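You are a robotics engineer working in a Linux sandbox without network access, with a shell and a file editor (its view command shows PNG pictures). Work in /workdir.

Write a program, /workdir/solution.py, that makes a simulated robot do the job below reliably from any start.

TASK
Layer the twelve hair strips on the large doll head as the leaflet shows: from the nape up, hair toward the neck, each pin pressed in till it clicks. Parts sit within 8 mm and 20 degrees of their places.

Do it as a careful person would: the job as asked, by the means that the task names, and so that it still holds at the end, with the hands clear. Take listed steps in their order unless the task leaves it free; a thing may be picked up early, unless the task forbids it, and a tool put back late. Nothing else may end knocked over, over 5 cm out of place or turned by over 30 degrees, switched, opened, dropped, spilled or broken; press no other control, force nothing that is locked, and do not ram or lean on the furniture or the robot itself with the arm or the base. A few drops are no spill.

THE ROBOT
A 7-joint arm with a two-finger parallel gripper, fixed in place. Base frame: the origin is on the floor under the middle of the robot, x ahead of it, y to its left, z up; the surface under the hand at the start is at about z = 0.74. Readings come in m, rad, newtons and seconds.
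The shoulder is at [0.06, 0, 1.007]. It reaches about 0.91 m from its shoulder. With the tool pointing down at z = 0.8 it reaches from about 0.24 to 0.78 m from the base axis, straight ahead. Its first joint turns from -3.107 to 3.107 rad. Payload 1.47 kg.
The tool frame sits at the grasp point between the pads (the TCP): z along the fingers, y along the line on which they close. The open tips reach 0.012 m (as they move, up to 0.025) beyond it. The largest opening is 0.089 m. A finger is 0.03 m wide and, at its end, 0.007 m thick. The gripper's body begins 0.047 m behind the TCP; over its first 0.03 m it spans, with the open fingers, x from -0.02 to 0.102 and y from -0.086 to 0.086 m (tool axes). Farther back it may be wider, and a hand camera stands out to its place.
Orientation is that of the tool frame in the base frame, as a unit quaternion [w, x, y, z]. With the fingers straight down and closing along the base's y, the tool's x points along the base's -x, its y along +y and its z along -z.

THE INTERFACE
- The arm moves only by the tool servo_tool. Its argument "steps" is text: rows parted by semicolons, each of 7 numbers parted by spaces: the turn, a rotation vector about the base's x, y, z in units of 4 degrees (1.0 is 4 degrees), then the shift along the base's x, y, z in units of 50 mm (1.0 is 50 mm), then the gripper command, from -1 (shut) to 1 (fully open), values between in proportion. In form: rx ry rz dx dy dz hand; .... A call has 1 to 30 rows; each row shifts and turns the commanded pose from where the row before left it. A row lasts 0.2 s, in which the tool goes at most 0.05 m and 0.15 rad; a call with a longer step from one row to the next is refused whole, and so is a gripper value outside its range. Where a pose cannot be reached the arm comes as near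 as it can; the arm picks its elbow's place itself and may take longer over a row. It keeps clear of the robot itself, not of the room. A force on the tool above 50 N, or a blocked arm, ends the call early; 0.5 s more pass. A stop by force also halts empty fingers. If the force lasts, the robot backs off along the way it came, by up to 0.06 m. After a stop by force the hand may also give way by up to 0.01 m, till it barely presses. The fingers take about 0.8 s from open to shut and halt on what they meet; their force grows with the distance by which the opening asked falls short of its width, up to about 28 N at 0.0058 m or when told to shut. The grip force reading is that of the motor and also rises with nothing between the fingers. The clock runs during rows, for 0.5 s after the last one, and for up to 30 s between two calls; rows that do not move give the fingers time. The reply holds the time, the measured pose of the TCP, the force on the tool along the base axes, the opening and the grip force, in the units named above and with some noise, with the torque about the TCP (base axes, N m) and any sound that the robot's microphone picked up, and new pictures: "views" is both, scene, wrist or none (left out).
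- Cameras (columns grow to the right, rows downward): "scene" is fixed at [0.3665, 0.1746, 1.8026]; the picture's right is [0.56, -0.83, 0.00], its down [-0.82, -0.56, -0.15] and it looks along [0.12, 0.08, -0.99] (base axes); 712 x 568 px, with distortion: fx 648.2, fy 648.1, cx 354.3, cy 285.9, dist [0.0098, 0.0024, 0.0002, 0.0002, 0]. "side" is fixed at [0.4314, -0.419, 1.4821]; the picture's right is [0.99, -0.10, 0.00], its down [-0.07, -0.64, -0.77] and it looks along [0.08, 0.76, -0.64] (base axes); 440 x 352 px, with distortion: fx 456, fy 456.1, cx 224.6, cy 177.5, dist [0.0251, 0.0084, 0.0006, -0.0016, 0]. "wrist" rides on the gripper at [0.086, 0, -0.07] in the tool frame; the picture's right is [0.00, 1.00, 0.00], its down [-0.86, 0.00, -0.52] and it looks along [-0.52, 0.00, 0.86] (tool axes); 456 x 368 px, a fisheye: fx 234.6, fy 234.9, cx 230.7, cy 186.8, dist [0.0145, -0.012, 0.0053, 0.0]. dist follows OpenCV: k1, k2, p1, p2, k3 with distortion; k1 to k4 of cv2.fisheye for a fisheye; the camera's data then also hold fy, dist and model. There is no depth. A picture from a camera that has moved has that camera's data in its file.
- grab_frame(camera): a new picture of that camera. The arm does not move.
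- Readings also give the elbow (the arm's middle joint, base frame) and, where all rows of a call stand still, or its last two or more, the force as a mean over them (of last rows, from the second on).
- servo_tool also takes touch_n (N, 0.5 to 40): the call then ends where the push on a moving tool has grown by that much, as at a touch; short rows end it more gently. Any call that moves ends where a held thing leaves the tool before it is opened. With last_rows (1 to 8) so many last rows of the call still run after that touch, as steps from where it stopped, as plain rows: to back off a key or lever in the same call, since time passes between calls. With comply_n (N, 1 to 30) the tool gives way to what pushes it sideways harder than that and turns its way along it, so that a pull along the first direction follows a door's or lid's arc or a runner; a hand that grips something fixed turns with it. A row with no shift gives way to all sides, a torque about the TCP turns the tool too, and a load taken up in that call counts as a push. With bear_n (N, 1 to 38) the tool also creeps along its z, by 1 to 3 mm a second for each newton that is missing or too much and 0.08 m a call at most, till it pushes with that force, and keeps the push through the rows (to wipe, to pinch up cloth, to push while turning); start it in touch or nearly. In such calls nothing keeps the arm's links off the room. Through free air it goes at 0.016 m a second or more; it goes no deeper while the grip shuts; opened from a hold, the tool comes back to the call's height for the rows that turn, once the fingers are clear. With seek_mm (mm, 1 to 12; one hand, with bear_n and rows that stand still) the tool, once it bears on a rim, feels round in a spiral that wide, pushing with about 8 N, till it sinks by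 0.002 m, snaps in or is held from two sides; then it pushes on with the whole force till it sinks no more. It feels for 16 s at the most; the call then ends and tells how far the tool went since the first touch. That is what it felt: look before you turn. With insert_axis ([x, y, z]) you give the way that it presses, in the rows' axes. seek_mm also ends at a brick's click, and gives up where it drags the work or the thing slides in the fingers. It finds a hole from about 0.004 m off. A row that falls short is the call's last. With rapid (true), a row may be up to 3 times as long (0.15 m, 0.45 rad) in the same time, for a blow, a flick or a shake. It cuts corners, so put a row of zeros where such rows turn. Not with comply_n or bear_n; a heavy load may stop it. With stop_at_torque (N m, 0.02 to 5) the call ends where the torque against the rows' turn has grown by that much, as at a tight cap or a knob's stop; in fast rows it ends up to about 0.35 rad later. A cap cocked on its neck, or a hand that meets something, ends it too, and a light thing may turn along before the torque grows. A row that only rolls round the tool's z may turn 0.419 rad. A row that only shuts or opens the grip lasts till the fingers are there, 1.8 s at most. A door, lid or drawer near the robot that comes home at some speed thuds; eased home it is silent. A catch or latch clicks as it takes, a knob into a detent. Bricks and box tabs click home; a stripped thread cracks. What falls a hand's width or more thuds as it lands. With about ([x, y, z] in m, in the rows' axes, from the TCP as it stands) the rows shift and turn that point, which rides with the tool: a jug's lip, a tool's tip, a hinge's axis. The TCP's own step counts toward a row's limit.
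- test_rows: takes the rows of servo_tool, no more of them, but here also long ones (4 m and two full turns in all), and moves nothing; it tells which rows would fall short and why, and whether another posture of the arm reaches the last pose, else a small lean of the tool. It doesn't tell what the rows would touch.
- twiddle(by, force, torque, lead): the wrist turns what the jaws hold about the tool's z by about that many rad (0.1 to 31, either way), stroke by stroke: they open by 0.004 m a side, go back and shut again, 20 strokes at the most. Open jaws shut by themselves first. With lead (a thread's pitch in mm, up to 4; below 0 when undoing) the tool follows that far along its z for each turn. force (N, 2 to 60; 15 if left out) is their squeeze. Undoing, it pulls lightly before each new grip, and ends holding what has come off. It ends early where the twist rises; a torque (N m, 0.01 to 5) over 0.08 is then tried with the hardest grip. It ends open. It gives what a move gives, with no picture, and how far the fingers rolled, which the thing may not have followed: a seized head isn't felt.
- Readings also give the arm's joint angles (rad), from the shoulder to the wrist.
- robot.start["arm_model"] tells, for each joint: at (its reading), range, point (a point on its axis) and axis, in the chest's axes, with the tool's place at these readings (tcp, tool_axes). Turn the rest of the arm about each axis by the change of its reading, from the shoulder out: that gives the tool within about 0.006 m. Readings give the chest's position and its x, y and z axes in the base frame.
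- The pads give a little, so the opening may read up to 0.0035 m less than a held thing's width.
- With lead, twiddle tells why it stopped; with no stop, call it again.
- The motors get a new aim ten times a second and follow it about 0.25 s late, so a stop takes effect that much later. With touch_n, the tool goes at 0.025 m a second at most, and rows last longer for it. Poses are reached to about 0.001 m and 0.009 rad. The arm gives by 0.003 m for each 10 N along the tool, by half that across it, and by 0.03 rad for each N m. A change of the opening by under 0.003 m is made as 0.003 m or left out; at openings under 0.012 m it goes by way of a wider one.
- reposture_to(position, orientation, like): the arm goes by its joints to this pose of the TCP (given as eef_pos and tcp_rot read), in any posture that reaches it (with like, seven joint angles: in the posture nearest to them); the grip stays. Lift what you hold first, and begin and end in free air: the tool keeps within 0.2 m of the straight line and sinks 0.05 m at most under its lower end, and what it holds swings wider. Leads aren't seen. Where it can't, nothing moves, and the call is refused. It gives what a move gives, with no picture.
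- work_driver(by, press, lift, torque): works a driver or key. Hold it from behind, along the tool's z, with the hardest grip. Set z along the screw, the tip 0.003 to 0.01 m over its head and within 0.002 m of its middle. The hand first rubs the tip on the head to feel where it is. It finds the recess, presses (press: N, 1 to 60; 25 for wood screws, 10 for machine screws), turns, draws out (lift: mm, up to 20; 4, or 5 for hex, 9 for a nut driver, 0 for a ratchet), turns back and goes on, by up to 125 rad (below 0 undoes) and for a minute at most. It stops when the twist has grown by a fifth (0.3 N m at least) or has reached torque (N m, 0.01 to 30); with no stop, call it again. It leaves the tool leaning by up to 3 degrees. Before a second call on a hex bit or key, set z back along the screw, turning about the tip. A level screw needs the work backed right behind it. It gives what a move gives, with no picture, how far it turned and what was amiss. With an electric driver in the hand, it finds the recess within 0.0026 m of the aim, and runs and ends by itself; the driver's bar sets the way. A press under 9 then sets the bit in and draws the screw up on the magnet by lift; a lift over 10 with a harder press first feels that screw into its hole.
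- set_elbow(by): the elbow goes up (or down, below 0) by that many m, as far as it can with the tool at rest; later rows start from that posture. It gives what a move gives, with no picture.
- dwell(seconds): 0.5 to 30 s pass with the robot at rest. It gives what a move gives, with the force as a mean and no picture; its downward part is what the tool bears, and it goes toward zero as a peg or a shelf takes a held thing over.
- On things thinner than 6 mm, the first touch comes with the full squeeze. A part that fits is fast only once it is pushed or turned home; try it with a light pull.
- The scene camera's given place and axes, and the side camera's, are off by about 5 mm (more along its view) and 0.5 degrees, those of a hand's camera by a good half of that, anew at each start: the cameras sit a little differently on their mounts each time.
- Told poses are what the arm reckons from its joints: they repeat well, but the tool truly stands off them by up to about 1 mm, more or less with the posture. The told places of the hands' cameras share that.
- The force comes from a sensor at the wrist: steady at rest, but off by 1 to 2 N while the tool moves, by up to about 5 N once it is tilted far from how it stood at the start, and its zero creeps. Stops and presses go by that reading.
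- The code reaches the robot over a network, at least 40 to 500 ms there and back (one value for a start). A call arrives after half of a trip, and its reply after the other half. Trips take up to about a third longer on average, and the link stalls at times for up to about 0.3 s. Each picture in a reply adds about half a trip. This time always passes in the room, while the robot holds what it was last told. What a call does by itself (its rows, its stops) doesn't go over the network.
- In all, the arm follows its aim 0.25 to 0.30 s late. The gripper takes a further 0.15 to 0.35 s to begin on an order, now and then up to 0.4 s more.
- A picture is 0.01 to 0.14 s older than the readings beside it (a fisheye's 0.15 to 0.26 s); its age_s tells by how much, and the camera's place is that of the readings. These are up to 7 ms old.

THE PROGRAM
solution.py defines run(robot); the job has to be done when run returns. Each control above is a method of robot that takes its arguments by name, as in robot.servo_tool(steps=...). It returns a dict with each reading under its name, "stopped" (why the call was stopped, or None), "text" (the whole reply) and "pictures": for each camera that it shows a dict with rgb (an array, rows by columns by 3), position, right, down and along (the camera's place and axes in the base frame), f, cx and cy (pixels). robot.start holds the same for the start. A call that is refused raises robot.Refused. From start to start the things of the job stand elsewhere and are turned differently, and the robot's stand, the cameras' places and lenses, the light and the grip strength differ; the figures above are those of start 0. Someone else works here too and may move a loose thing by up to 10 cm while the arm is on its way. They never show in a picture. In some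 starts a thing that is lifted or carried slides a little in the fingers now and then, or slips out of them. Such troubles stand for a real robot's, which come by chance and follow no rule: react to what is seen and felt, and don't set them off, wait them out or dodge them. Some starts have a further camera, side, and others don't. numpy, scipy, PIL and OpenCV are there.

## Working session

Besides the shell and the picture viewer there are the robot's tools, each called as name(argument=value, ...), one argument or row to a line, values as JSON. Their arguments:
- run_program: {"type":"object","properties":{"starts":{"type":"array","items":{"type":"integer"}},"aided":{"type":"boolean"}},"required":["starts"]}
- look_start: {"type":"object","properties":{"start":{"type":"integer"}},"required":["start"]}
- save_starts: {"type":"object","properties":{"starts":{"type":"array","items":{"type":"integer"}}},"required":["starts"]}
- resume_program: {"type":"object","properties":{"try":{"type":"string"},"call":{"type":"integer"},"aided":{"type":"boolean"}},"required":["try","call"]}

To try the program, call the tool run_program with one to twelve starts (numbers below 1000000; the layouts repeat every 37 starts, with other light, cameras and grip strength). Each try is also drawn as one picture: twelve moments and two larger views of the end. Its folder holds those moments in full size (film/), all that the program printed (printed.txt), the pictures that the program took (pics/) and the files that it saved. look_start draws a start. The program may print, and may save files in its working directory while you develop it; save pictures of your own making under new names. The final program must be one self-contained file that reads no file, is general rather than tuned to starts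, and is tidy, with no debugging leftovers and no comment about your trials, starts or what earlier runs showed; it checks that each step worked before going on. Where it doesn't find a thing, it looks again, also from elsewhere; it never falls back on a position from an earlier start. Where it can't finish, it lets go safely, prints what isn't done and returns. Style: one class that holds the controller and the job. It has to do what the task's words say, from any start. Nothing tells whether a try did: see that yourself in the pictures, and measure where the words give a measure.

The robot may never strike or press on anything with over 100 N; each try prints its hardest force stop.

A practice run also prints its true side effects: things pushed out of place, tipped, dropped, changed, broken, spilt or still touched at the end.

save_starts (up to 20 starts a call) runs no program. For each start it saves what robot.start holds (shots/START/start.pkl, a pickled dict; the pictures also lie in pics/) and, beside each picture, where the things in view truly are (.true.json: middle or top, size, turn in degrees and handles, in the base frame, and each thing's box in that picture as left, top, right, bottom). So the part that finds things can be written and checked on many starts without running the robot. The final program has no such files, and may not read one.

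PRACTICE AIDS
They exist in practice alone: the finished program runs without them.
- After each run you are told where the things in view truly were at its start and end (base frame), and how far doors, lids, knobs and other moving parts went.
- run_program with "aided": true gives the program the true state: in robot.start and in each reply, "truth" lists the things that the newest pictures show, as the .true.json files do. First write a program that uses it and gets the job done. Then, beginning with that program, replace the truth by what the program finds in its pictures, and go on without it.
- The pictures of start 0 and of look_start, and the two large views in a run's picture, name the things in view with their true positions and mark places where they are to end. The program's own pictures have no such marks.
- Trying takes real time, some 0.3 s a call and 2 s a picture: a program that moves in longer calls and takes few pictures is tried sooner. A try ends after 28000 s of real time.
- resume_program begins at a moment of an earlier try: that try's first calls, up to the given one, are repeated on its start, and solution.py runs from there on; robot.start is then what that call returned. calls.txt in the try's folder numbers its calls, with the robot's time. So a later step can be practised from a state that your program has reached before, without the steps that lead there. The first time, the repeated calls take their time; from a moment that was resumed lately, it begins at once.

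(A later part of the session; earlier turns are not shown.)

```bash
cd /workdir && cat src/c_arm.py src/d_station.py
```

```text
class DollHairJob:
    """Drives the arm and does the job."""

    def __init__(self, robot):
        self.robot = robot
        start = robot.start
        model, chest = start["arm_model"], pose(np.transpose(start["chest axes"]), start["chest position"])
        u, _, vt = np.linalg.svd(np.transpose(model["tool_axes"]))
        self.model_joints, self.limits = np.array(model["at"]), np.array(model["range"])
        self.model_points = apply(chest, np.array(model["point"]))
        self.model_axes = unit(np.array(model["axis"]) @ chest[:3, :3].T)
        self.model_tool = chest @ pose(u @ vt, model["tcp"])
        self.clicked, self.latched = False, 0
        self.note(start)
        self.aim, self.opening = self.tool, self.width    # as commanded; tool and width are as measured
        self.camera_fix = np.eye(4)                       # the hand camera's mounting error
        self.station = self.places = None
        self.loose = []                                   # the strips that are known to lie about
        self.seated = []                                  # the filled holes, in the order of their filling
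        self.held = None                                  # the held strip's pose in the tool frame
        self.mishaps = []                                 # tool poses from which a pick or a push has failed
        self.futile = 0                                   # steps since a strip went on or off the head
        self.chance = np.random.default_rng(0)

    # ---------------------------------------------------------------- kinematics

    def forward(self, joints):
        """Tool poses, and a point and the axis of each joint, for rows of joint angles."""
        frame, points, axes = np.tile(np.eye(4), (len(joints), 1, 1)), [], []
        for k, (point, axis) in enumerate(zip(self.model_points, self.model_axes)):
            points.append(frame[:, :3, :3] @ point + frame[:, :3, 3])
            axes.append(frame[:, :3, :3] @ axis)
            angle = (joints[:, k] - self.model_joints[k])[:, None, None]
            cross = np.cross(np.eye(3), axis)
            spin = np.eye(3) + np.sin(angle) * cross + (1 - np.cos(angle)) * (cross @ cross)
            frame = frame @ pose(spin, point - spin @ point)
        return frame @ self.model_tool, np.stack(points, 1), np.stack(axes, 1)

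    def solve(self, tools, seed=None):
        """Joint angles for tool poses, the elbow upright unless seeded, and which of them are usable."""
        if seed is None:
            away = tools[:, :3, 3] - 0.2 * tools[:, :3, 2] - self.model_points[0]
            bearing = np.arctan2(away[:, 1], away[:, 0])
            yaw = np.arctan2(tools[:, 1, 0] + tools[:, 0, 1], tools[:, 0, 0] - tools[:, 1, 1])
            joints = np.tile([0, 0.3, 0, 1.7, 0, 1.1, 0], (len(tools), 1))
            joints[:, 0], joints[:, 6] = bearing, (bearing - yaw + np.pi) % (2 * np.pi) - np.pi
        else:
            joints = np.broadcast_to(seed, (len(tools), 7)).copy()
        low, high = self.limits[:, 0] + 0.04, self.limits[:, 1] - 0.04
        for step in range(26):
            at, points, axes = self.forward(joints)
            error = np.c_[tools[:, :3, 3] - at[:, :3, 3],
                          0.3 * Rotation.from_matrix(tools[:, :3, :3] @ np.swapaxes(at[:, :3, :3], 1, 2)).as_rotvec()]
            columns = np.concatenate([np.cross(axes, at[:, None, :3, 3] - points), 0.3 * axes], 2)
            wish = np.zeros_like(joints)
            if seed is None and step < 20:
                wish[:, 2], wish[:, 4] = -0.4 * joints[:, 2], -0.1 * joints[:, 4]
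                wish[:, 6] = np.clip(joints[:, 6], -2.8, 2.8) - joints[:, 6]
            rest = error - (wish[:, None] @ columns)[:, 0]
            gram = np.swapaxes(columns, 1, 2) @ columns + 2e-4 * np.eye(6)
            change = wish + (columns @ np.linalg.solve(gram, rest[..., None]))[..., 0]
            change *= np.minimum(1, 0.35 / (np.abs(change).max(1, keepdims=True) + 1e-9))
            joints = np.clip(joints + change, low, high)
        usable = np.linalg.norm(error, axis=1) < 0.5 * MM
        if seed is None:
            usable &= (joints[:, 3] > 0.42) & (np.abs(joints[:, 2]) < 1.7) & (self.self_clearance(joints) > 0)
        return joints, usable

    def self_clearance(self, joints):
        """Room between the hand and the robot's own column, upper arm and forearm."""
        tools, points, _ = self.forward(joints)
        probes = apply(tools, np.array([[0.09, 0, -0.077], [0, 0, -0.03], [0, 0, -0.11], [0, 0, -0.2]]))
        radii = np.array([0.03, 0.06, 0.055, 0.05])
        shoulder, elbow, wrist = points[:, 0], points[:, 3], points[:, 5]
        room = []
        for a, b, radius, count in ((shoulder - [0, 0, 0.4], shoulder, 0.09, 4), (shoulder, elbow, 0.08, 4),
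                                    (elbow, wrist, 0.06, 2)):
            along, offset = (b - a)[:, None], probes[:, :count] - a[:, None]
            t = np.clip((offset * along).sum(-1) / (along ** 2).sum(-1), 0, 1)[..., None]
            room.append((np.linalg.norm(offset - t * along, axis=-1) - radius - radii[:count]).min(1))
        return np.min(room, 0)

    # ---------------------------------------------------------------- clearance

    def fixture_distance(self, points, table=True):
        """Distance from points to the table, the head on its stand and the racks."""
        p = (points - self.station[:3, 3]) @ self.station[:3, :3]
        p[..., 1] = np.abs(p[..., 1])
        distance = p[..., 2] + (0 if table else 1)
        for box in FIXTURE_BOXES:
            np.minimum(distance, box_distance(p, box), out=distance)
        for ball in FIXTURE_BALLS:
            np.minimum(distance, np.sqrt(((p - ball[:3]) ** 2).sum(-1)) - ball[3], out=distance)
        return distance

    def room_distance(self, points, table=True):
        """Distance from points to the fixture, the leaflets, the wall and the neighbours' things."""
        p = (points - self.station[:3, 3]) @ self.station[:3, :3]
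        leaflet = (LEAFLET_FOOT - p[..., 0]) * np.cos(LEAFLET_LEAN) + p[..., 2] * np.sin(LEAFLET_LEAN)
        distance = np.minimum(np.maximum(leaflet, p[..., 2] - LEAFLET_HEIGHT), WALL_X - p[..., 0])
        for box in NEIGHBOUR_BOXES:
            np.minimum(distance, box_distance(p, box), out=distance)
        return np.minimum(distance, self.fixture_distance(points, table))

    @staticmethod
    def strips_distance(points, strips):
        """Distance from points to the nearest of these strip poses; it is exact up to 45 mm."""
        distance = np.full(points.shape[:-1], 1.0)
        for strip in strips:
            near = ((points - apply(strip, STRIP_MIDDLE)) ** 2).sum(-1) < 0.075 ** 2
            local = apply(inverse(strip), points[near])
            distance[near] = np.min([distance[near]] + [box_distance(local, box) for box in STRIP_BOXES], 0)
        return distance

    def hand_clearance(self, tools, opening, strips=()):
        """For each tool pose the room round the fingers and the room round the rest of the hand."""
        points = apply(tools, hand_points(opening))
        room = np.minimum(self.room_distance(points), self.strips_distance(points, strips)) - HAND[:, 3]
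        return room[:, HAND[:, 3] == 0].min(1), room[:, HAND[:, 3] > 0].min(1)

    def arm_clearance(self, joints):
        """For each posture the room round the wrist and the forearm."""
        _, points, axes = self.forward(joints)
        wrist = pose(np.stack([np.cross(axes[:, 5], axes[:, 4]), axes[:, 5], axes[:, 4]], -1), points[:, 5])
        balls = apply(wrist, FOREARM[:, :3])
        centre = apply(self.station, HEAD_CENTRE[None])
        head = np.linalg.norm(balls - centre, axis=-1) - HEAD_RADIUS - self.hair_margin()
        return (np.minimum(self.room_distance(balls), head) - FOREARM[:, 3]).min(1)

    def travel_clearance(self, tools, opening=None):
        """The least room round the hand and what it holds, for each tool pose."""
        if self.station is None:
            return tools[:, 2, 3] - TABLE_Z - 0.25
        room = np.minimum(*self.hand_clearance(tools, opening or max(self.opening, self.width), self.other_strips()))
        if self.held is not None:
            points = apply(tools @ self.held, STRIP_BODY)
            room = np.minimum(room, self.room_distance(points).min(1))
            room = np.minimum(room, self.strips_distance(points, self.other_strips()).min(1))
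        return room

    def other_strips(self, but=None):
        """The poses of the known strips, leaving out one that is loose or the one in a hole."""
        return ([strip.frame for strip in self.loose if strip is not but]
                + [self.station @ SEATS[hole] for hole in self.seated if hole != but])

    # ---------------------------------------------------------------- motion

    def note(self, reply):
        """Takes in the readings and the sounds of a reply: a pin snaps as it latches and pops as it comes loose."""
        w, x, y, z = reply["tcp_rot"]
        self.tool = pose(Rotation.from_quat([x, y, z, w]).as_matrix(), reply["eef_pos"])
        self.joints = np.array(reply["joint angles"])
        self.width, self.stopped = reply["grip_width"], reply.get("stopped")
        self.force = np.array(reply.get("mean force") or reply["wrist_force"])
        heard = "".join(line for line in reply["text"].splitlines() if line.startswith("heard"))
        self.clicked = self.clicked or "snap" in heard
        self.latched += heard.count("snap") - heard.count("pop")

    def send(self, poses, **options):
        """Sends poses, the first being the present aim, as rows."""
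        grip = np.clip(2 * self.opening / FULL_OPENING - 1, -1, 1)
        spins = Rotation.from_matrix(poses[1:, :3, :3] @ np.swapaxes(poses[:-1, :3, :3], 1, 2)).as_rotvec(degrees=True)
        rows = np.c_[spins / 4, np.diff(poses[:, :3, 3], axis=0) / 0.05, np.full(len(spins), grip)]
        self.note(self.robot.servo_tool(steps="; ".join(" ".join(f"{v:.5f}" for v in row) for row in rows), **options))
        self.aim = poses[-1]
        if self.stopped:
            passed = np.concatenate([straight_line(a, b, 21) for a, b in zip(poses[:-1], poses[1:])])
            miss = np.linalg.norm(passed[:, :3, 3] - self.tool[:3, 3], axis=1) + MM * angle_between(passed, self.tool)
            self.aim = passed[miss.argmin()]

    def move(self, *targets, step=0.03, rest=0, **options):
        """Goes straight through the targets; True if nothing stopped it."""
        poses = [self.aim]
        for target in targets:
            rows = max(np.linalg.norm(target[:3, 3] - poses[-1][:3, 3]) / step, angle_between(target, poses[-1]) / 7)
            poses += list(straight_line(poses[-1], target, max(1, int(np.ceil(rows - 1e-6))) + 1)[1:])
        poses = np.array(poses + [poses[-1]] * rest)
        for first in range(0, len(poses) - 1, 30):
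            self.send(poses[first:first + 31], **options)
            if self.stopped:
                return False
        return True

    def set_opening(self, opening):
        self.opening = opening
        self.move(self.aim)

    def is_at(self, target, distance=3 * MM, degrees=1.5):
        """Whether the tool stands that near to a pose."""
        return np.linalg.norm((self.tool - target)[:3, 3]) < distance and angle_between(self.tool, target) < degrees

    def settle(self):
        """In free air, makes up for what the commanded pose has drifted from the aim in stops."""
        target = self.aim
        for _ in range(2):
            if not self.is_at(target, 0.6 * MM, 0.6):
                self.aim = self.tool
                self.move(target, rest=1)

    def way_out(self, tool, joints, opening=None):
        """A pose in free air, and its posture, that a straight move joins to this one; None if there is none."""
        room = self.travel_clearance(tool[None], opening)[0]
        if room >= FREE_AIR or self.station is None:
            return tool, joints
        inward = (self.model_points[0] - tool[:3, 3]) * [1, 1, 0]
        off_head = (tool[:3, 3] - self.station[:3, 3]) * [1, 1, 0]
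        ways = unit(np.array([[0, 0, 1], -tool[:3, 2], unit(inward) + [0, 0, 1], unit(inward) + [0, 0, 0.4],
                              unit(off_head) + [0, 0, 1], unit(off_head) + [0, 0, 0.3]]))
        lengths = np.arange(1, 16) * 0.01
        tools = (pose(None, ways[:, None] * lengths[:, None]) @ tool).reshape(-1, 4, 4)
        rooms = self.travel_clearance(tools, opening).reshape(len(ways), -1)
        postures, usable = self.solve(tools, joints)
        open_way = np.cumprod(usable.reshape(rooms.shape) & (rooms > min(room, 0.01) - 0.5 * MM), axis=1) > 0
        merit = np.where(open_way, np.minimum(rooms, FREE_AIR) - 0.02 * lengths, -1).ravel()
        best = merit.argmax()
        return (tools[best], postures[best]) if merit[best] > 0.6 * FREE_AIR else None

    def posture_clearance(self, joints):
        """The least room in each posture, with allowances for the arm and for the robot's own body."""
        room = np.minimum(self.travel_clearance(self.forward(joints)[0]), self.self_clearance(joints) + FREE_AIR)
        return room if self.station is None else np.minimum(room, self.arm_clearance(joints) + 0.5 * FREE_AIR)

    def swing_is_clear(self, a, b):
        room = self.posture_clearance(np.linspace(a, b, 3 + int(np.abs(b - a).max() / 0.05)))
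        return room.min() >= min(0.6 * FREE_AIR, room[0] - MM, room[-1] - MM)

    def route(self, a, b):
        """Postures through which the arm swings clear from a to b; None if none is found."""
        if self.swing_is_clear(a, b):
            return [b]
        stops = (np.array([a, (a + b) / 2, b])[:, None] + RAISES).reshape(-1, 7)
        stops = np.clip(stops, self.limits[:, 0] + 0.1, self.limits[:, 1] - 0.1)
        stops = np.vstack([a, b, stops[self.posture_clearance(stops) > FREE_AIR]])
        between = range(2, len(stops))
        paths = [[0, k, 1] for k in between] + [[0, *pair, 1] for pair in permutations(between, 2)]
        is_clear = cache(lambda i, j: self.swing_is_clear(stops[i], stops[j]))
        for path in sorted(paths, key=lambda path: len(path) + np.abs(np.diff(stops[path], axis=0)).sum()):
            if all(map(is_clear, path[:-1], path[1:])):
                return stops[path[1:]]
        return None

    def swing(self, joints, target=None):
        """Goes by the joints to a posture, whose tool pose is the target."""
        target = self.forward(joints[None])[0][0] if target is None else target
        x, y, z, w = Rotation.from_matrix(target[:3, :3]).as_quat().tolist()
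        try:
            self.note(self.robot.reposture_to(position=target[:3, 3].tolist(), orientation=[w, x, y, z],
                                              like=joints.tolist()))
            self.aim = self.tool if self.stopped else target
        except self.robot.Refused:
            path = np.linspace(self.joints, joints, 2 + int(np.abs(joints - self.joints).max() / 0.3))
            self.move(*self.forward(path)[0][1:-1], target)
        if not self.stopped and self.is_at(target, 0.03, 8):
            self.settle()
        if self.stopped or not self.is_at(target):
            self.aim = self.tool
            return False
        return True

    def go(self, target):
        """Brings the tool to the target by way of free air; True if it got there."""
        (posture,), (usable,) = self.solve(target[None])
        if not usable:
            return False
        if not self.is_at(self.aim, MM, 0.8):
            self.aim = self.tool
        if self.station is not None and np.abs(posture - self.joints).max() < 0.6:
            line = straight_line(self.aim, target, 20)
            room, arm = self.travel_clearance(line), self.arm_clearance(self.solve(line, self.joints)[0])
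            if room.min() >= min(0.012, room[0], room[-1]) - 0.5 * MM and arm.min() >= min(0.03, arm[0] - MM) and (
                    arm[-1] > min(0.05, self.arm_clearance(posture[None])[0] - 2 * MM)):
                return self.move(target, rest=1) and self.is_at(target)
        leave = self.way_out(self.aim, self.joints)
        if leave and leave[0] is not self.aim:
            self.move(leave[0])
        enter, posture = self.way_out(target, posture) or (target, posture)
        for _ in range(4):
            stops = self.route(self.joints, posture)
            if stops is None or not self.swing(stops[0], enter if len(stops) == 1 else None):
                break
            if len(stops) == 1:
                return enter is target or (self.move(target, rest=1) and self.is_at(target))
        return False

    # ---------------------------------------------------------------- the station

    def look(self, camera="wrist"):
        """A picture, taken after the arm has stood still for longer than a picture's age."""
        time.sleep(0.3)
        view = make_view(self.robot.grab_frame(camera=camera)["pictures"][camera],
                         self.camera_fix if camera == "wrist" else None)
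        if camera == "wrist":
            view.opening = self.width
            view.red, view.hidden = redness(view), self.hidden(view)
            self.tool = view.told @ inverse(CAMERA)
        return view

    @staticmethod
    def facing(point, distance, attitudes, raised=0.0):
        """Tool poses with these attitudes whose camera sees the point, so many degrees above its axis."""
        sight = (CAMERA @ turn("x", raised) @ shift(z=distance))[:3, 3]
        return pose(attitudes[..., :3, :3], point - attitudes[..., :3, :3] @ sight)

    @staticmethod
    def find_head(view):
        """The station frame that best explains the dark dots of a picture as the head's holes, and its score."""
        top = TABLE_Z + SEATS[4, 2, 3]
        distance = np.linalg.norm(on_level(view, view.centre, top) - view.frame[:3, 3])
        dots, contrast = dark_dots(view, np.clip(view.focal[0] * HOLE_WIDTH / distance, 3, 6))
        pale = cv2.medianBlur(np.ascontiguousarray(view.rgb.min(2)), 11)
        dots = dots[sample(pale, dots) > 0.55 * np.percentile(pale, 99)]
        middles = on_level(view, dots, top)
        middles = middles[np.hypot(middles[:, 0], middles[:, 1]) < 1.0]
        if not len(middles):
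            return None, 0.0
        normals = SEATS[:, :3, 2]
        around = np.radians(np.arange(0, 360, 30))
        rim = np.c_[0.85 * np.cos(around), 0.85 * np.sin(around), np.full(12, 0.527)]
        pattern = HEAD_CENTRE + HEAD_RADIUS * np.vstack([normals, unit(normals[:-3] + normals[3:]), rim])
        dark = np.minimum(cv2.dilate(contrast, np.ones((3, 3))), 0.4)
        plain = cv2.GaussianBlur(contrast, (0, 0), 1.0)
        best = None, 0.0
        for yaw in range(0, 360, 3):
            frames = pose(None, middles) @ turn("z", yaw) @ pose(None, -SEATS[4, :3, 3])
            pixels = project(view, apply(frames, pattern))
            score = sample(dark, pixels[:, :12]).mean(1) - 1.5 * sample(plain, pixels[:, 12:]).mean(1)
            if score.max() > best[1]:
                best = frames[score.argmax()], score.max()
        return best

    def locate_station(self):
        """Finds the head roughly: in the start's pictures, else with the arm elsewhere."""
        views = [make_view(picture) for picture in self.robot.start["pictures"].values()]
        for bearing in (None, 0, 45, -45, 90, -90):
            if bearing is not None:
                outlook = turn("z", bearing) @ shift(0.36, 0, TABLE_Z + 0.38) @ hand_down(0, 40)
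                self.go(outlook)
                views = [self.look(camera) for camera in self.robot.start["pictures"]]
            frame, score = max(map(self.find_head, views), key=lambda found: found[1])
            if score > 0.27:
                self.station = frame
                return True
        return False

    def survey(self, wanted, stray=0.0):
        """Pictures of the station from several sides, each up to so many degrees off the usual one."""
        views = []
        self.set_opening(0)
        for (x, y, z), distance, yaw, pitch in wanted:
            yaw, pitch = (yaw, pitch) + stray * self.chance.uniform(-1, 1, 2) * [1, 0.4]
            options = np.array(list(product((0, -20, 20), (0, -10, 10, -20), (0, 0.04))))
            options = options[np.argsort(np.abs(options) @ [0.5, 1, 300], kind="stable")]
            point = apply(self.station, np.array([[x, y, z]]) * MM)[0]
            tools = np.array([self.facing(point, distance + further, self.station @ hand_down(yaw + dy, pitch + dp), 8)
                              for dy, dp, further in options])
            usable = self.solve(tools)[1] & (self.travel_clearance(tools) > 0.035)
            if any(self.go(tool) for tool in tools[usable][:3]):
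                views.append(self.look())
        return views

    def match_holes(self, view, dots, tolerance):
        """Pairs of a hole of the head or the racks (station frame) and the dot that shows it."""
        holes = np.vstack([SEATS[:, :3, 3], RACK_HOLES])
        normals = np.vstack([SEATS[:, :3, 2], np.tile([0, 0, 1], (len(RACK_HOLES), 1))]) @ self.station[:3, :3].T
        points = apply(self.station, holes)
        pixels = project(view, points)
        miss, nearest = cKDTree(dots).query(pixels)
        good = (miss < tolerance) & ((unit(view.frame[:3, 3] - points) * normals).sum(1) > 0.6)
        good &= sample(view.hidden, pixels) == 0
        good[12:] &= ~self.behind_head(view.frame[:3, 3], points[12:])
        return holes[good], dots[nearest[good]]

    def calibrate(self, views):
        """Fits the station's place and the hand camera's mounting error to the holes; True if they fit."""
        if len(views) < 3:
            return False
        frame, score = max(map(self.find_head, views), key=lambda found: found[1])
        if score < 0.2:
            return False
        self.station = frame
        top = apply(self.station, SEATS[4:5, :3, 3])[0]
        dots = [dark_dots(view, view.focal[0] * HOLE_WIDTH / np.linalg.norm(top - view.frame[:3, 3]))[0]
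                for view in views]
        first, x = self.station, np.zeros(9)
        spread = np.r_[[4 * MM] * 3, [0.008] * 3, 0.02, 0.02, 3]

        def adopt(x):
            self.camera_fix, self.station = twist(x[:6]), first @ shift(x[6], x[7]) @ turn("z", x[8])
            for view in views:
                view.frame = view.told @ self.camera_fix

        def misses(x):
            adopt(x)
            return np.concatenate([(project(view, apply(self.station, holes)) - seen).ravel()
                                   for view, (holes, seen) in zip(views, pairs)] + [0.5 * x / spread])

        for tolerance in (8, 4, 2, 1.5):
            pairs = [self.match_holes(view, found, tolerance) for view, found in zip(views, dots)]
            x = least_squares(misses, x, x_scale=spread, loss="soft_l1", f_scale=0.5).x
            error = misses(x)[:-len(x)]
        return sum(len(holes) >= 10 for holes, _ in pairs) >= 3 and np.sqrt(np.mean(error ** 2)) < 0.6

    def behind_head(self, eye, points, margin=3 * MM):
        """Which points the head hides from an eye."""
        centre = apply(self.station, HEAD_CENTRE[None])[0]
        line = points - eye
        t = np.clip(((centre - eye) * line).sum(-1) / (line ** 2).sum(-1), 0, 1)[..., None]
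        return (np.linalg.norm(eye + t * line - centre, axis=-1) < HEAD_RADIUS + margin) & (t[..., 0] < 1)

    @staticmethod
    def hidden(view):
        """Mask of the pixels that the hand covers or that lie outside the lens's circle."""
        mask = np.ones(view.rgb.shape[:2], np.uint8)
        cv2.circle(mask, tuple(np.round(view.centre).astype(int).tolist()), int(1.01 * view.focal[0]), 0, -1)
        mask[[0, -1]] = mask[:, [0, -1]] = 1
        inner, tip = view.opening / 2 / MM, fingertip(view.opening) / MM
        parts = [list(product((-20, 21), range(-60, 61, 20), (-46, -60)))]
        for side in (-1, 1):
            parts.append([(x, side * (inner + y), tip - z) for x, y, z in product((-16, 16), (0, 7.5), (-0.5, 40))])
            parts.append([(x, side * (inner + y), tip - z) for x, y, z in product((-10, 10), (5, 13), (15, 40))])
            parts.append([(x, side * (inner + y), tip - z) for x in (-15, 16)
                          for y, z in ((2, 36), (19, 36), (2, 75), (42, 58), (42, 75))])
        for part in parts:
            pixels = project(view, apply(view.told @ inverse(CAMERA), np.array(part) * MM))
            cv2.fillConvexPoly(mask, cv2.convexHull(np.round(pixels).astype(np.int32)), 1)
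        return mask
```

```bash
cd /workdir && cat src/e_strips.py src/h_job.py
```

```text
    # ---------------------------------------------------------------- seeing strips

    def cover_depth(self, eye, lines):
        """How far along each line, as a multiple of it, the fixture first blocks the view from the eye."""
        start, ways = apply(inverse(self.station), eye[None])[0], lines @ self.station[:3, :3]
        depth = np.minimum(start[2] / np.maximum(-ways[..., 2], 1e-6), 9.0)
        for mirror in ([1, 1, 1], [1, -1, 1]):
            origin, way = start * mirror, ways * mirror + 1e-9
            for box in FIXTURE_BOXES:
                low, high = (box[:, 0] - origin) / way, (box[:, 1] - origin) / way
                enter, leave = np.minimum(low, high).max(-1), np.maximum(low, high).min(-1)
                depth = np.where((enter < leave) & (enter > 0), np.minimum(depth, enter), depth)
            square = (way ** 2).sum(-1)
            for ball in FIXTURE_BALLS[:-1]:
                nearest = way @ (ball[:3] - origin) / square
                inside = nearest ** 2 - (((ball[:3] - origin) ** 2).sum() - ball[3] ** 2) / square
                enter = nearest - np.sqrt(np.abs(inside))
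                depth = np.where((inside > 0) & (nearest > 0), np.minimum(depth, enter), depth)
        return depth

    def patch(self, view, centre, others=()):
        """The red shape round a point, as a camera aimed straight at it would see it."""
        eye = view.frame[:3, 3]
        reach, along = np.linalg.norm(centre - eye), unit(centre - eye)
        right = unit(np.cross(view.frame[:3, 1], along))
        axes = np.array([right, np.cross(along, right), along])
        grid = (np.arange(PATCH) - (PATCH - 1) / 2) * PATCH_PIXEL
        lines = np.dstack([*np.meshgrid(grid, grid), np.full((PATCH, PATCH), reach)]) @ axes
        pixels = project(view, eye + lines).astype(np.float32)
        blind = cv2.remap(view.hidden, pixels, None, cv2.INTER_NEAREST, borderValue=1)
        for other in others:
            local = (apply(other, COARSE_BALLS[:, :3]) - eye) @ axes.T
            if local[:, 2].min() > 0.02:
                spots = local[:, :2] / local[:, 2:] * reach / PATCH_PIXEL + (PATCH - 1) / 2
                hull = cv2.convexHull(np.round(spots).astype(np.int32))
                cv2.fillConvexPoly(blind, hull, 1)
                cv2.polylines(blind, [hull], True, 1, int(11 * MM * reach / local[:, 2].min() / PATCH_PIXEL))
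        cover = np.kron(self.cover_depth(eye, lines[1::3, 1::3]), np.ones((3, 3))) * reach
        cover = cv2.erode(np.where(blind > 0, 0, cover), np.ones((7, 7)))
        red = cv2.GaussianBlur(cv2.remap(view.red, pixels, None, cv2.INTER_CUBIC), (0, 0), 0.8) > RED
        red = (red & (blind == 0) & (cover > reach - 0.05)).astype(np.uint8)
        red = cv2.morphologyEx(red, cv2.MORPH_CLOSE, cv2.getStructuringElement(cv2.MORPH_ELLIPSE, (9, 9)))
        shapes = [c for c in cv2.findContours(red, cv2.RETR_EXTERNAL, cv2.CHAIN_APPROX_NONE)[0]
                  if cv2.contourArea(c) > 150 and cv2.pointPolygonTest(c, (PATCH / 2, PATCH / 2), True) > -36]
        red = cv2.drawContours(np.zeros_like(red), shapes, -1, 1, -1)
        distance = cv2.distanceTransform(1 - red, cv2.DIST_L2, 5) - cv2.distanceTransform(red, cv2.DIST_L2, 5)
        distance = cv2.GaussianBlur(np.clip(distance - 0.5 * np.sign(distance), -60, 60), (0, 0), 0.8) * PATCH_PIXEL
        slope = unit(np.dstack(np.gradient(distance)[::-1]))
        edge = np.concatenate([c[::3, 0] for c in shapes] + [np.zeros((0, 2), int)])
        edge = (edge + 0.5 * slope[edge[:, 1], edge[:, 0]] - (PATCH - 1) / 2) * PATCH_PIXEL
        return SimpleNamespace(eye=eye, reach=reach, axes=axes, cover=cover, distance=distance, slope=slope, edge=edge,
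                               weight=min(1.0, 0.15 / reach) ** 2)

    def support_misses(self, frames):
        """How far strips reach into the fixture, and how far their two ends float above it, like outline_misses.

        A pin may sink into a hole or hang over the edge; a strip that is wedged in the seam needs no other rest."""
        points, each = apply(frames, STRIP_BODY), np.arange(len(frames))[:, None]
        probes = points + np.r_[np.zeros((1, 3)), MM * np.eye(3)][:, None, None]
        _, y, z = np.moveaxis(apply(inverse(self.station), probes), -1, 0)
        table = np.maximum(z, SEAM_WIDTH / 2 - np.abs(y - TABLE_SEAM))
        probes = np.minimum(self.fixture_distance(probes, table=False), table)
        gaps, normals = probes[0], unit(np.moveaxis(probes[1:] - probes[0], 0, -1))
        pin = apply(inverse(self.station), points[:, 1])
        sunk = (np.linalg.norm(pin[:, None] - RACK_HOLES, axis=2).min(1) < 6 * MM) | (pin[:, 0] < TABLE_FRONT + 3 * MM)
        sunk |= np.abs(pin[:, 1] - TABLE_SEAM) < 7 * MM
        gaps[sunk, :2] = np.maximum(gaps[sunk, :2], 0)
        ends = np.c_[gaps[:, :len(BOUND_END)].argmin(1), gaps[:, len(BOUND_END):].argmin(1) + len(BOUND_END)]
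        misses = np.hstack([-gaps, gaps[each, ends]])
        weights = np.r_[20, np.full(len(STRIP_BODY) - 1, 8), 20, 12] * (misses > -0.3 * MM)
        weights[z[0].min(1) < -12 * MM, -2:] = 0
        return misses, weights, np.hstack([points, points[each, ends]]), np.hstack([-normals, normals[each, ends]])

    def fit_poses(self, frames, patches, balls, stride, softness):
        """Moves each strip pose to fit the patches and to rest on something; gives the poses and how badly they fit."""
        each, evidence = np.arange(len(frames))[:, None], sum(patch.weight for patch in patches)
        for soft in softness:
            points, middles = apply(frames, balls[:, :3]), apply(frames, STRIP_MIDDLE)
            terms = [self.support_misses(frames)]
            for patch in patches:
                misses, weights, ball, ways = outline_misses(patch, points, balls, stride)
                terms.append((misses + 0.2 * MM, weights * patch.weight / evidence, points[each, ball], ways))
            misses, weights, places, ways = (np.concatenate(part, 1) for part in zip(*terms))
            misses = np.maximum(misses, 0)
            cost = (weights * np.log1p((np.minimum(misses, 8 * MM) / MM) ** 2)).sum(1)
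            weights = weights * np.where(misses > 0, 1, 0.02) / (1 + (misses / soft) ** 2)
            rows = np.dstack([ways, np.cross(places - middles, ways) / 0.02])
            normal = np.swapaxes(rows * weights[..., None], 1, 2)
            steps = -np.linalg.solve(normal @ rows + 0.2 * np.eye(6), normal @ misses[..., None])[..., 0]
            steps *= np.minimum(1.3, 6 * MM / (np.linalg.norm(steps, axis=1, keepdims=True) + 1e-9))
            spins = Rotation.from_rotvec(steps[:, 3:] / 0.02).as_matrix()
            frames = pose(spins, middles[:, 0] + steps[:, :3]) @ pose(None, -middles[:, 0]) @ frames
        return frames, cost

    def first_guesses(self, centre):
        """Poses that a strip near a point may have: lying any way up, or with its hair down the seam of the table."""
        guesses = [pose(None, centre) @ turn("z", yaw) @ turn("y", roll) @ turn("x", -12 * (roll == 0))
                   @ shift(0, -21 * MM, -5 * MM) for yaw in range(0, 360, 45) for roll in (0, 60, -60, 180)]
        x, y, _ = apply(inverse(self.station), centre[None])[0]
        if abs(y - TABLE_SEAM) < 20 * MM:
            guesses += [self.station @ shift(x, TABLE_SEAM) @ turn("z", yaw) @ turn("y", lean) @ turn("x", -90)
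                        @ shift(0, -20 * MM, -8 * MM) for yaw in (0, 180) for lean in (-30, 0, 30)]
        return np.array(guesses)

    def fit_strip(self, views, centre, others=()):
        """The pose of the strip near a point and its misfit; None without one."""
        patches = [patch for patch in (self.patch(view, centre, others) for view in views)
                   if len(patch.edge) > 15 and (patch.cover > patch.reach - 0.01)[60:120, 60:120].mean() > 0.35]
        if len(patches) < min(2, len(views)):
            return None, np.inf
        frames, costs = self.fit_poses(self.first_guesses(centre), patches, COARSE_BALLS, 3, np.linspace(6, 2, 16) * MM)
        frames = frames[np.argsort(costs)]
        frames = frames[~np.triu(angle_between(frames[:, None], frames[None]) < 12, 1).any(0)][:4]
        frames, costs = self.fit_poses(frames, patches, FINE_BALLS, 1, np.linspace(2.5, 1, 12) * MM)
        return frames[costs.argmin()], costs.min()

    def find_strips(self, views, around=None, known=()):
        """The strips round the head, or near one point, besides the known ones: pose and misfit, best first."""
        x, y, z = np.meshgrid(np.arange(-186, 246, 3), np.arange(-330, 331, 3), (5, 12, 19), indexing="ij")
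        cells = apply(self.station, np.stack([x, y, z], -1).reshape(-1, 3) * MM)
        votes, looks = np.zeros(len(cells)), np.zeros(len(cells))
        for view in views:
            eye, pixels = view.frame[:3, 3], project(view, cells)
            seen = (sample(view.hidden, pixels) == 0) & (self.cover_depth(eye, cells - eye) > 1)
            seen &= ~self.behind_head(eye, cells, self.hair_margin())
            looks += seen
            votes += seen & (sample(view.red, pixels) > RED)
        filled = (votes >= np.maximum(1, 0.7 * looks)) * np.minimum(votes / 2, 1)
        if around is not None:
            filled[np.linalg.norm((cells - around)[:, :2], axis=1) > NEARBY + 0.02] = 0

        def clear_off(points, reach):
            filled[cKDTree(points[:, :2]).query(cells[:, :2], distance_upper_bound=reach)[0] < 1] = 0

        for frame in known:
            clear_off(apply(frame, COARSE_BALLS[:, :3]), 9 * MM)
        known, frames, misfits = [*known, *self.station @ SEATS[self.seated]], [], []
        for _ in range(24):
            mass = cv2.GaussianBlur(filled.reshape(x.shape).sum(2), (0, 0), 3)
            if mass.max() < 0.25:
                break
            peak = cells.reshape(x.shape + (3,))[np.unravel_index(mass.argmax(), mass.shape)][1]
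            near = np.linalg.norm((cells - peak)[:, :2], axis=1) < 0.028
            frame, misfit = self.fit_strip(views, np.average(cells[near], 0, filled[near]), [*known, *frames])
            before = filled[near].sum()
            if frame is not None:
                clear_off(apply(frame, COARSE_BALLS[:, :3]), 9 * MM)
            if filled[near].sum() < 0.8 * before:
                frames.append(frame)
                misfits.append(misfit)
            else:
                clear_off(peak[None], 15 * MM)

        # Strips that touch make one shape: each is fitted again with the others left out of it.
        for k in list(range(len(frames))) * 2:
            if misfits[k] > 0.8 * GOOD_FIT:
                others = [*known, *frames[:k], *frames[k + 1:]]
                frame, misfits[k] = self.fit_strip(views, middle(frames[k]), others)
                frames[k] = frames[k] if frame is None else frame
        return [(frames[k], misfits[k]) for k in np.argsort(misfits) if np.isfinite(misfits[k])]

    def record(self, frame):
        """An entry for a loose strip, which takes over the troubles counted for those known near its place."""
        near = [old for old in self.loose if np.linalg.norm(middle(old.frame) - middle(frame)) < 0.025]
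        return SimpleNamespace(frame=frame, measured=False, failures=max((old.failures for old in near), default=0),
                               pushes=max((old.pushes for old in near), default=0))

    def viewpoints(self, strip, toward):
        """Tool poses for close pictures of a strip from two or three sides, near the given tool pose if it can be."""
        centre, points = middle(strip.frame), apply(strip.frame, COARSE_BALLS[::3, :3])
        yaw, pitch = np.array(list(product(range(0, 360, 30), (-20, 0, 20, 40)))).T
        ranges = ((0.115, 28), (0.135, 12), (0.16, 28), (0.19, 12), (0.24, 12))
        tools = np.concatenate([self.facing(centre, distance, hand_down(yaw, pitch), raised)
                                for distance, raised in ranges])
        room = self.travel_clearance(tools)
        tools, room = tools[room > 15 * MM], room[room > 15 * MM]
        joints, usable = self.solve(tools)
        usable &= self.arm_clearance(joints) > 15 * MM
        eyes = (tools @ CAMERA)[:, :3, 3]
        blocked = np.array([np.mean((self.cover_depth(eye, points - eye) < 0.95)
                                    | self.behind_head(eye, points, self.hair_margin())) for eye in eyes])
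        costs = (np.linalg.norm(eyes - centre, axis=1) / 0.03 + 8 * blocked + np.maximum(0.03 - room, 0) / 0.015
                 + 0.4 * np.abs(joints - self.solve(toward[None])[0]).sum(1) + 0.4 * joints[:, 2] ** 2)
        costs[~usable] = np.inf
        sights = unit(eyes - centre)
        while np.isfinite(costs).any():
            best = costs.argmin()
            apart = np.degrees(np.arccos(np.clip(sights @ sights[best], -1, 1)))
            costs = np.where(apart < 12, np.inf, costs + np.maximum(45 - apart, 0) / 8)
            yield tools[best]

    def hair_margin(self):
        """How far what is on the head may stand out from it."""
        return 16 * MM if self.seated else 2 * MM

    def inspect(self, strip, toward):
        """Measures a strip's pose from close by; True if a strip was seen there and its shape fits."""
        views, centre = [], middle(strip.frame)
        for tool in islice(self.viewpoints(strip, toward), 6):
            if not self.go(tool):
                continue
            views.append(self.look())
            if len(views) < 2:
                continue
            frame, misfit = self.fit_strip(views, centre, self.other_strips(strip))
            if frame is not None and np.linalg.norm(middle(frame) - centre) > 8 * MM:
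                frame, misfit = self.fit_strip(views, middle(frame), self.other_strips(strip))
            self.report("inspect", len(views), misfit, frame, strip.frame)
            enough = GOOD_FIT + 15 * (len(views) - 2) + 40 * strip.failures * (len(views) == 4)
            if misfit > enough and len(views) > 2:
                far = [s for s in self.loose if np.linalg.norm(middle(s.frame) - centre) > NEARBY]
                found = self.find_strips(views, centre, [s.frame for s in far])
                self.report("  nearby", *[x for pair in found for x in pair])
                if not found:
                    return False
                if found[0][1] < enough:
                    frame, misfit = found[0]
                    beside = [self.record(other) for other, poor in found[1:] if poor < 6 * GOOD_FIT]
                    self.loose = far + [strip] + beside
            if misfit < enough:
                strip.frame, strip.measured = frame, True
                return True
            if len(views) == 4:
                break
        return False

    def has_slid(self):
        """Whether the held strip's bound end is seen off its place between the fingers."""
        view, strip = self.look(), self.tool @ self.held
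        on, ahead = (sample(view.red, project(view, apply(strip, np.array(list(spots)) * MM))) > RED
                     for spots in (product((-4, 0, 4), (2, 8, 12), [7]), product((-4, 0, 4), (-9, -11), [0])))
        self.report("in hand", round(on.mean(), 1).__str__(), round(ahead.mean(), 1).__str__())
        return on.mean() < 0.3 or ahead.mean() > 0.6

    # ---------------------------------------------------------------- the job

    def search(self, views=None):
        """Looks over the station afresh for the strips that are still loose."""
        found = self.find_strips(views or self.survey(SURVEY, 30))
        self.loose = [self.record(frame) for k, (frame, misfit) in enumerate(found)
                      if misfit < (12 if k < len(SEATS) - len(self.seated) else 1.5) * GOOD_FIT]
        self.report("search", len(self.loose), len(self.seated), [int(m) for _, m in found])

    def review(self):
        """Looks at the head from all round and strikes off the seats that show no strip."""
        seats = self.station @ SEATS
        spots = apply(seats, np.array(list(product((-4, 0, 4), (0, 4, 8), [SEAT_HEIGHT / MM + 7]))) * MM)
        seen, bare = np.zeros((2, len(SEATS)))
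        for view in self.survey(HEAD_VIEWS):
            pixels = project(view, spots)
            facing = (unit(view.frame[:3, 3] - seats[:, :3, 3]) * seats[:, :3, 2]).sum(1) > 0.7
            shown = (sample(view.hidden, pixels) == 0) & facing[:, None]
            seen += shown.sum(1)
            bare += (shown & (sample(view.red, pixels) < RED)).sum(1)
        self.report("review", seen.astype(int).tolist(), bare.astype(int).tolist())
        self.seated = [hole for hole in self.seated if bare[hole] <= 0.5 * seen[hole]]

    def choose(self, hole, strips):
        """What to do next with one of these strips: take it for the hole, carry it to a free place, or push it."""
        seating = self.seating_costs(hole)
        plans = [self.best_pick(strip, PINNING, seating, seating.min() + 3) for strip in strips if strip.failures < 2]
        if any(plans):
            return min(filter(None, plans), key=lambda plan: plan.cost + 2 * plan.strip.failures - plan.strip.measured)
        for strip in sorted(strips, key=lambda s: self.crampedness(s.frame, self.other_strips(s))
                            + 2 * (s.failures + s.pushes) + 3 * (s.frame[2, 2] < -0.5)):
            least = CARRYING.cost[(strip.frame @ CARRYING.tool)[:, 2, 2] < -0.8].min()
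            limit = least + 5 + strip.pushes
            plan = self.best_pick(strip, CARRYING, CARRYING.cost, limit) if strip.failures < 3 else None
            push = None if plan else self.best_push(strip)
            if not plan and (push is None or push.cost > -1):
                plan = self.best_pick(strip, CARRYING, CARRYING.cost, 99)
            plan = plan or push
            if plan:
                return plan
        return None

    def step(self, hole):
        """Brings one strip nearer to being pinned; False if the map of the strips can't be trusted any more."""
        if not self.loose:
            return False
        plan = self.choose(hole, self.loose)
        strip = plan.strip if plan else min(self.loose, key=lambda strip: strip.failures)
        if not strip.measured:
            if not self.inspect(strip, plan.start if plan else self.tool):
                strip.failures += 1
                return False
            plan = self.choose(hole, [strip])
        if plan is None:
            strip.failures, strip.measured = strip.failures + 1, False
            return True
        self.report_plan(hole, plan)
        if plan.grasp is None:
            strip.pushes += 1
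            if self.push(plan):
                strip.failures = 0
            else:
                self.mishaps.append(plan.start)
            return True
        if not self.pick(plan):
            strip.failures += 1
            self.mishaps.append(plan.start)
        elif plan.grasp.name == "pinning" and abs(self.width - plan.grasp.width) < 2.5 * MM and self.pin(hole):
            return True
        return self.set_aside(hole)

    def work(self):
        """Finds the head and the strips and pins them; gives what kept it from being done, or None."""
        if not self.locate_station():
            return "the doll head was not found"
        for stray in (0, 20, 30):
            self.tag = "survey"
            views = self.survey(SURVEY, stray)
            self.tag = ""
            if self.calibrate(views):
                break
        else:
            return "the holes in the doll head could not be measured"
        self.report("station", self.station[:3, 3].round(4).tolist(), np.degrees(np.arctan2(self.station[1, 0], self.station[0, 0])).round(2).item().__str__())
        self.search(views)
        return self.pin_all()

    def pin_all(self):
        """Fills the holes in their order. While fewer pins are latched than strips sit on the head,
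        it takes the strips off again, the last first, till the loose one is off too."""
        for _ in range(MOST_STEPS):
            count = len(self.seated)
            if self.latched < count:
                trusted = self.unpin(self.seated[-1])
            elif count < len(SEATS):
                trusted = self.step(min(set(range(len(SEATS))) - set(self.seated)))
            else:
                self.review()
                if len(self.seated) == count:
                    return None
                trusted = False
            if not trusted:
                self.search()
            self.futile = self.futile + 1 if len(self.seated) == count else 0
            if self.futile >= (PATIENCE if self.loose else 6):
                break
        if self.latched < len(self.seated):
            return "one of them has come loose and could not be pinned afresh"
        return "the others could not be " + ("taken and pinned" if self.loose else "found")

    def finish(self):
        """Lets go of anything still held and lifts the hand clear of the work."""
        self.set_aside(0)
        if self.station is not None:
            self.survey(LAST_VIEW)

    def run(self):
        """Does the job, leaves the hand empty and clear, and tells how it ended."""
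        try:
            trouble = self.work()
        except self.robot.Refused as refusal:
            trouble = f"the robot refused a move ({refusal})"
        self.finish()
        if trouble:
            print(f"Not done: {len(self.seated)} of {len(SEATS)} strips are on the head; {trouble}.")
        else:
            print("All twelve strips are pinned.")
```

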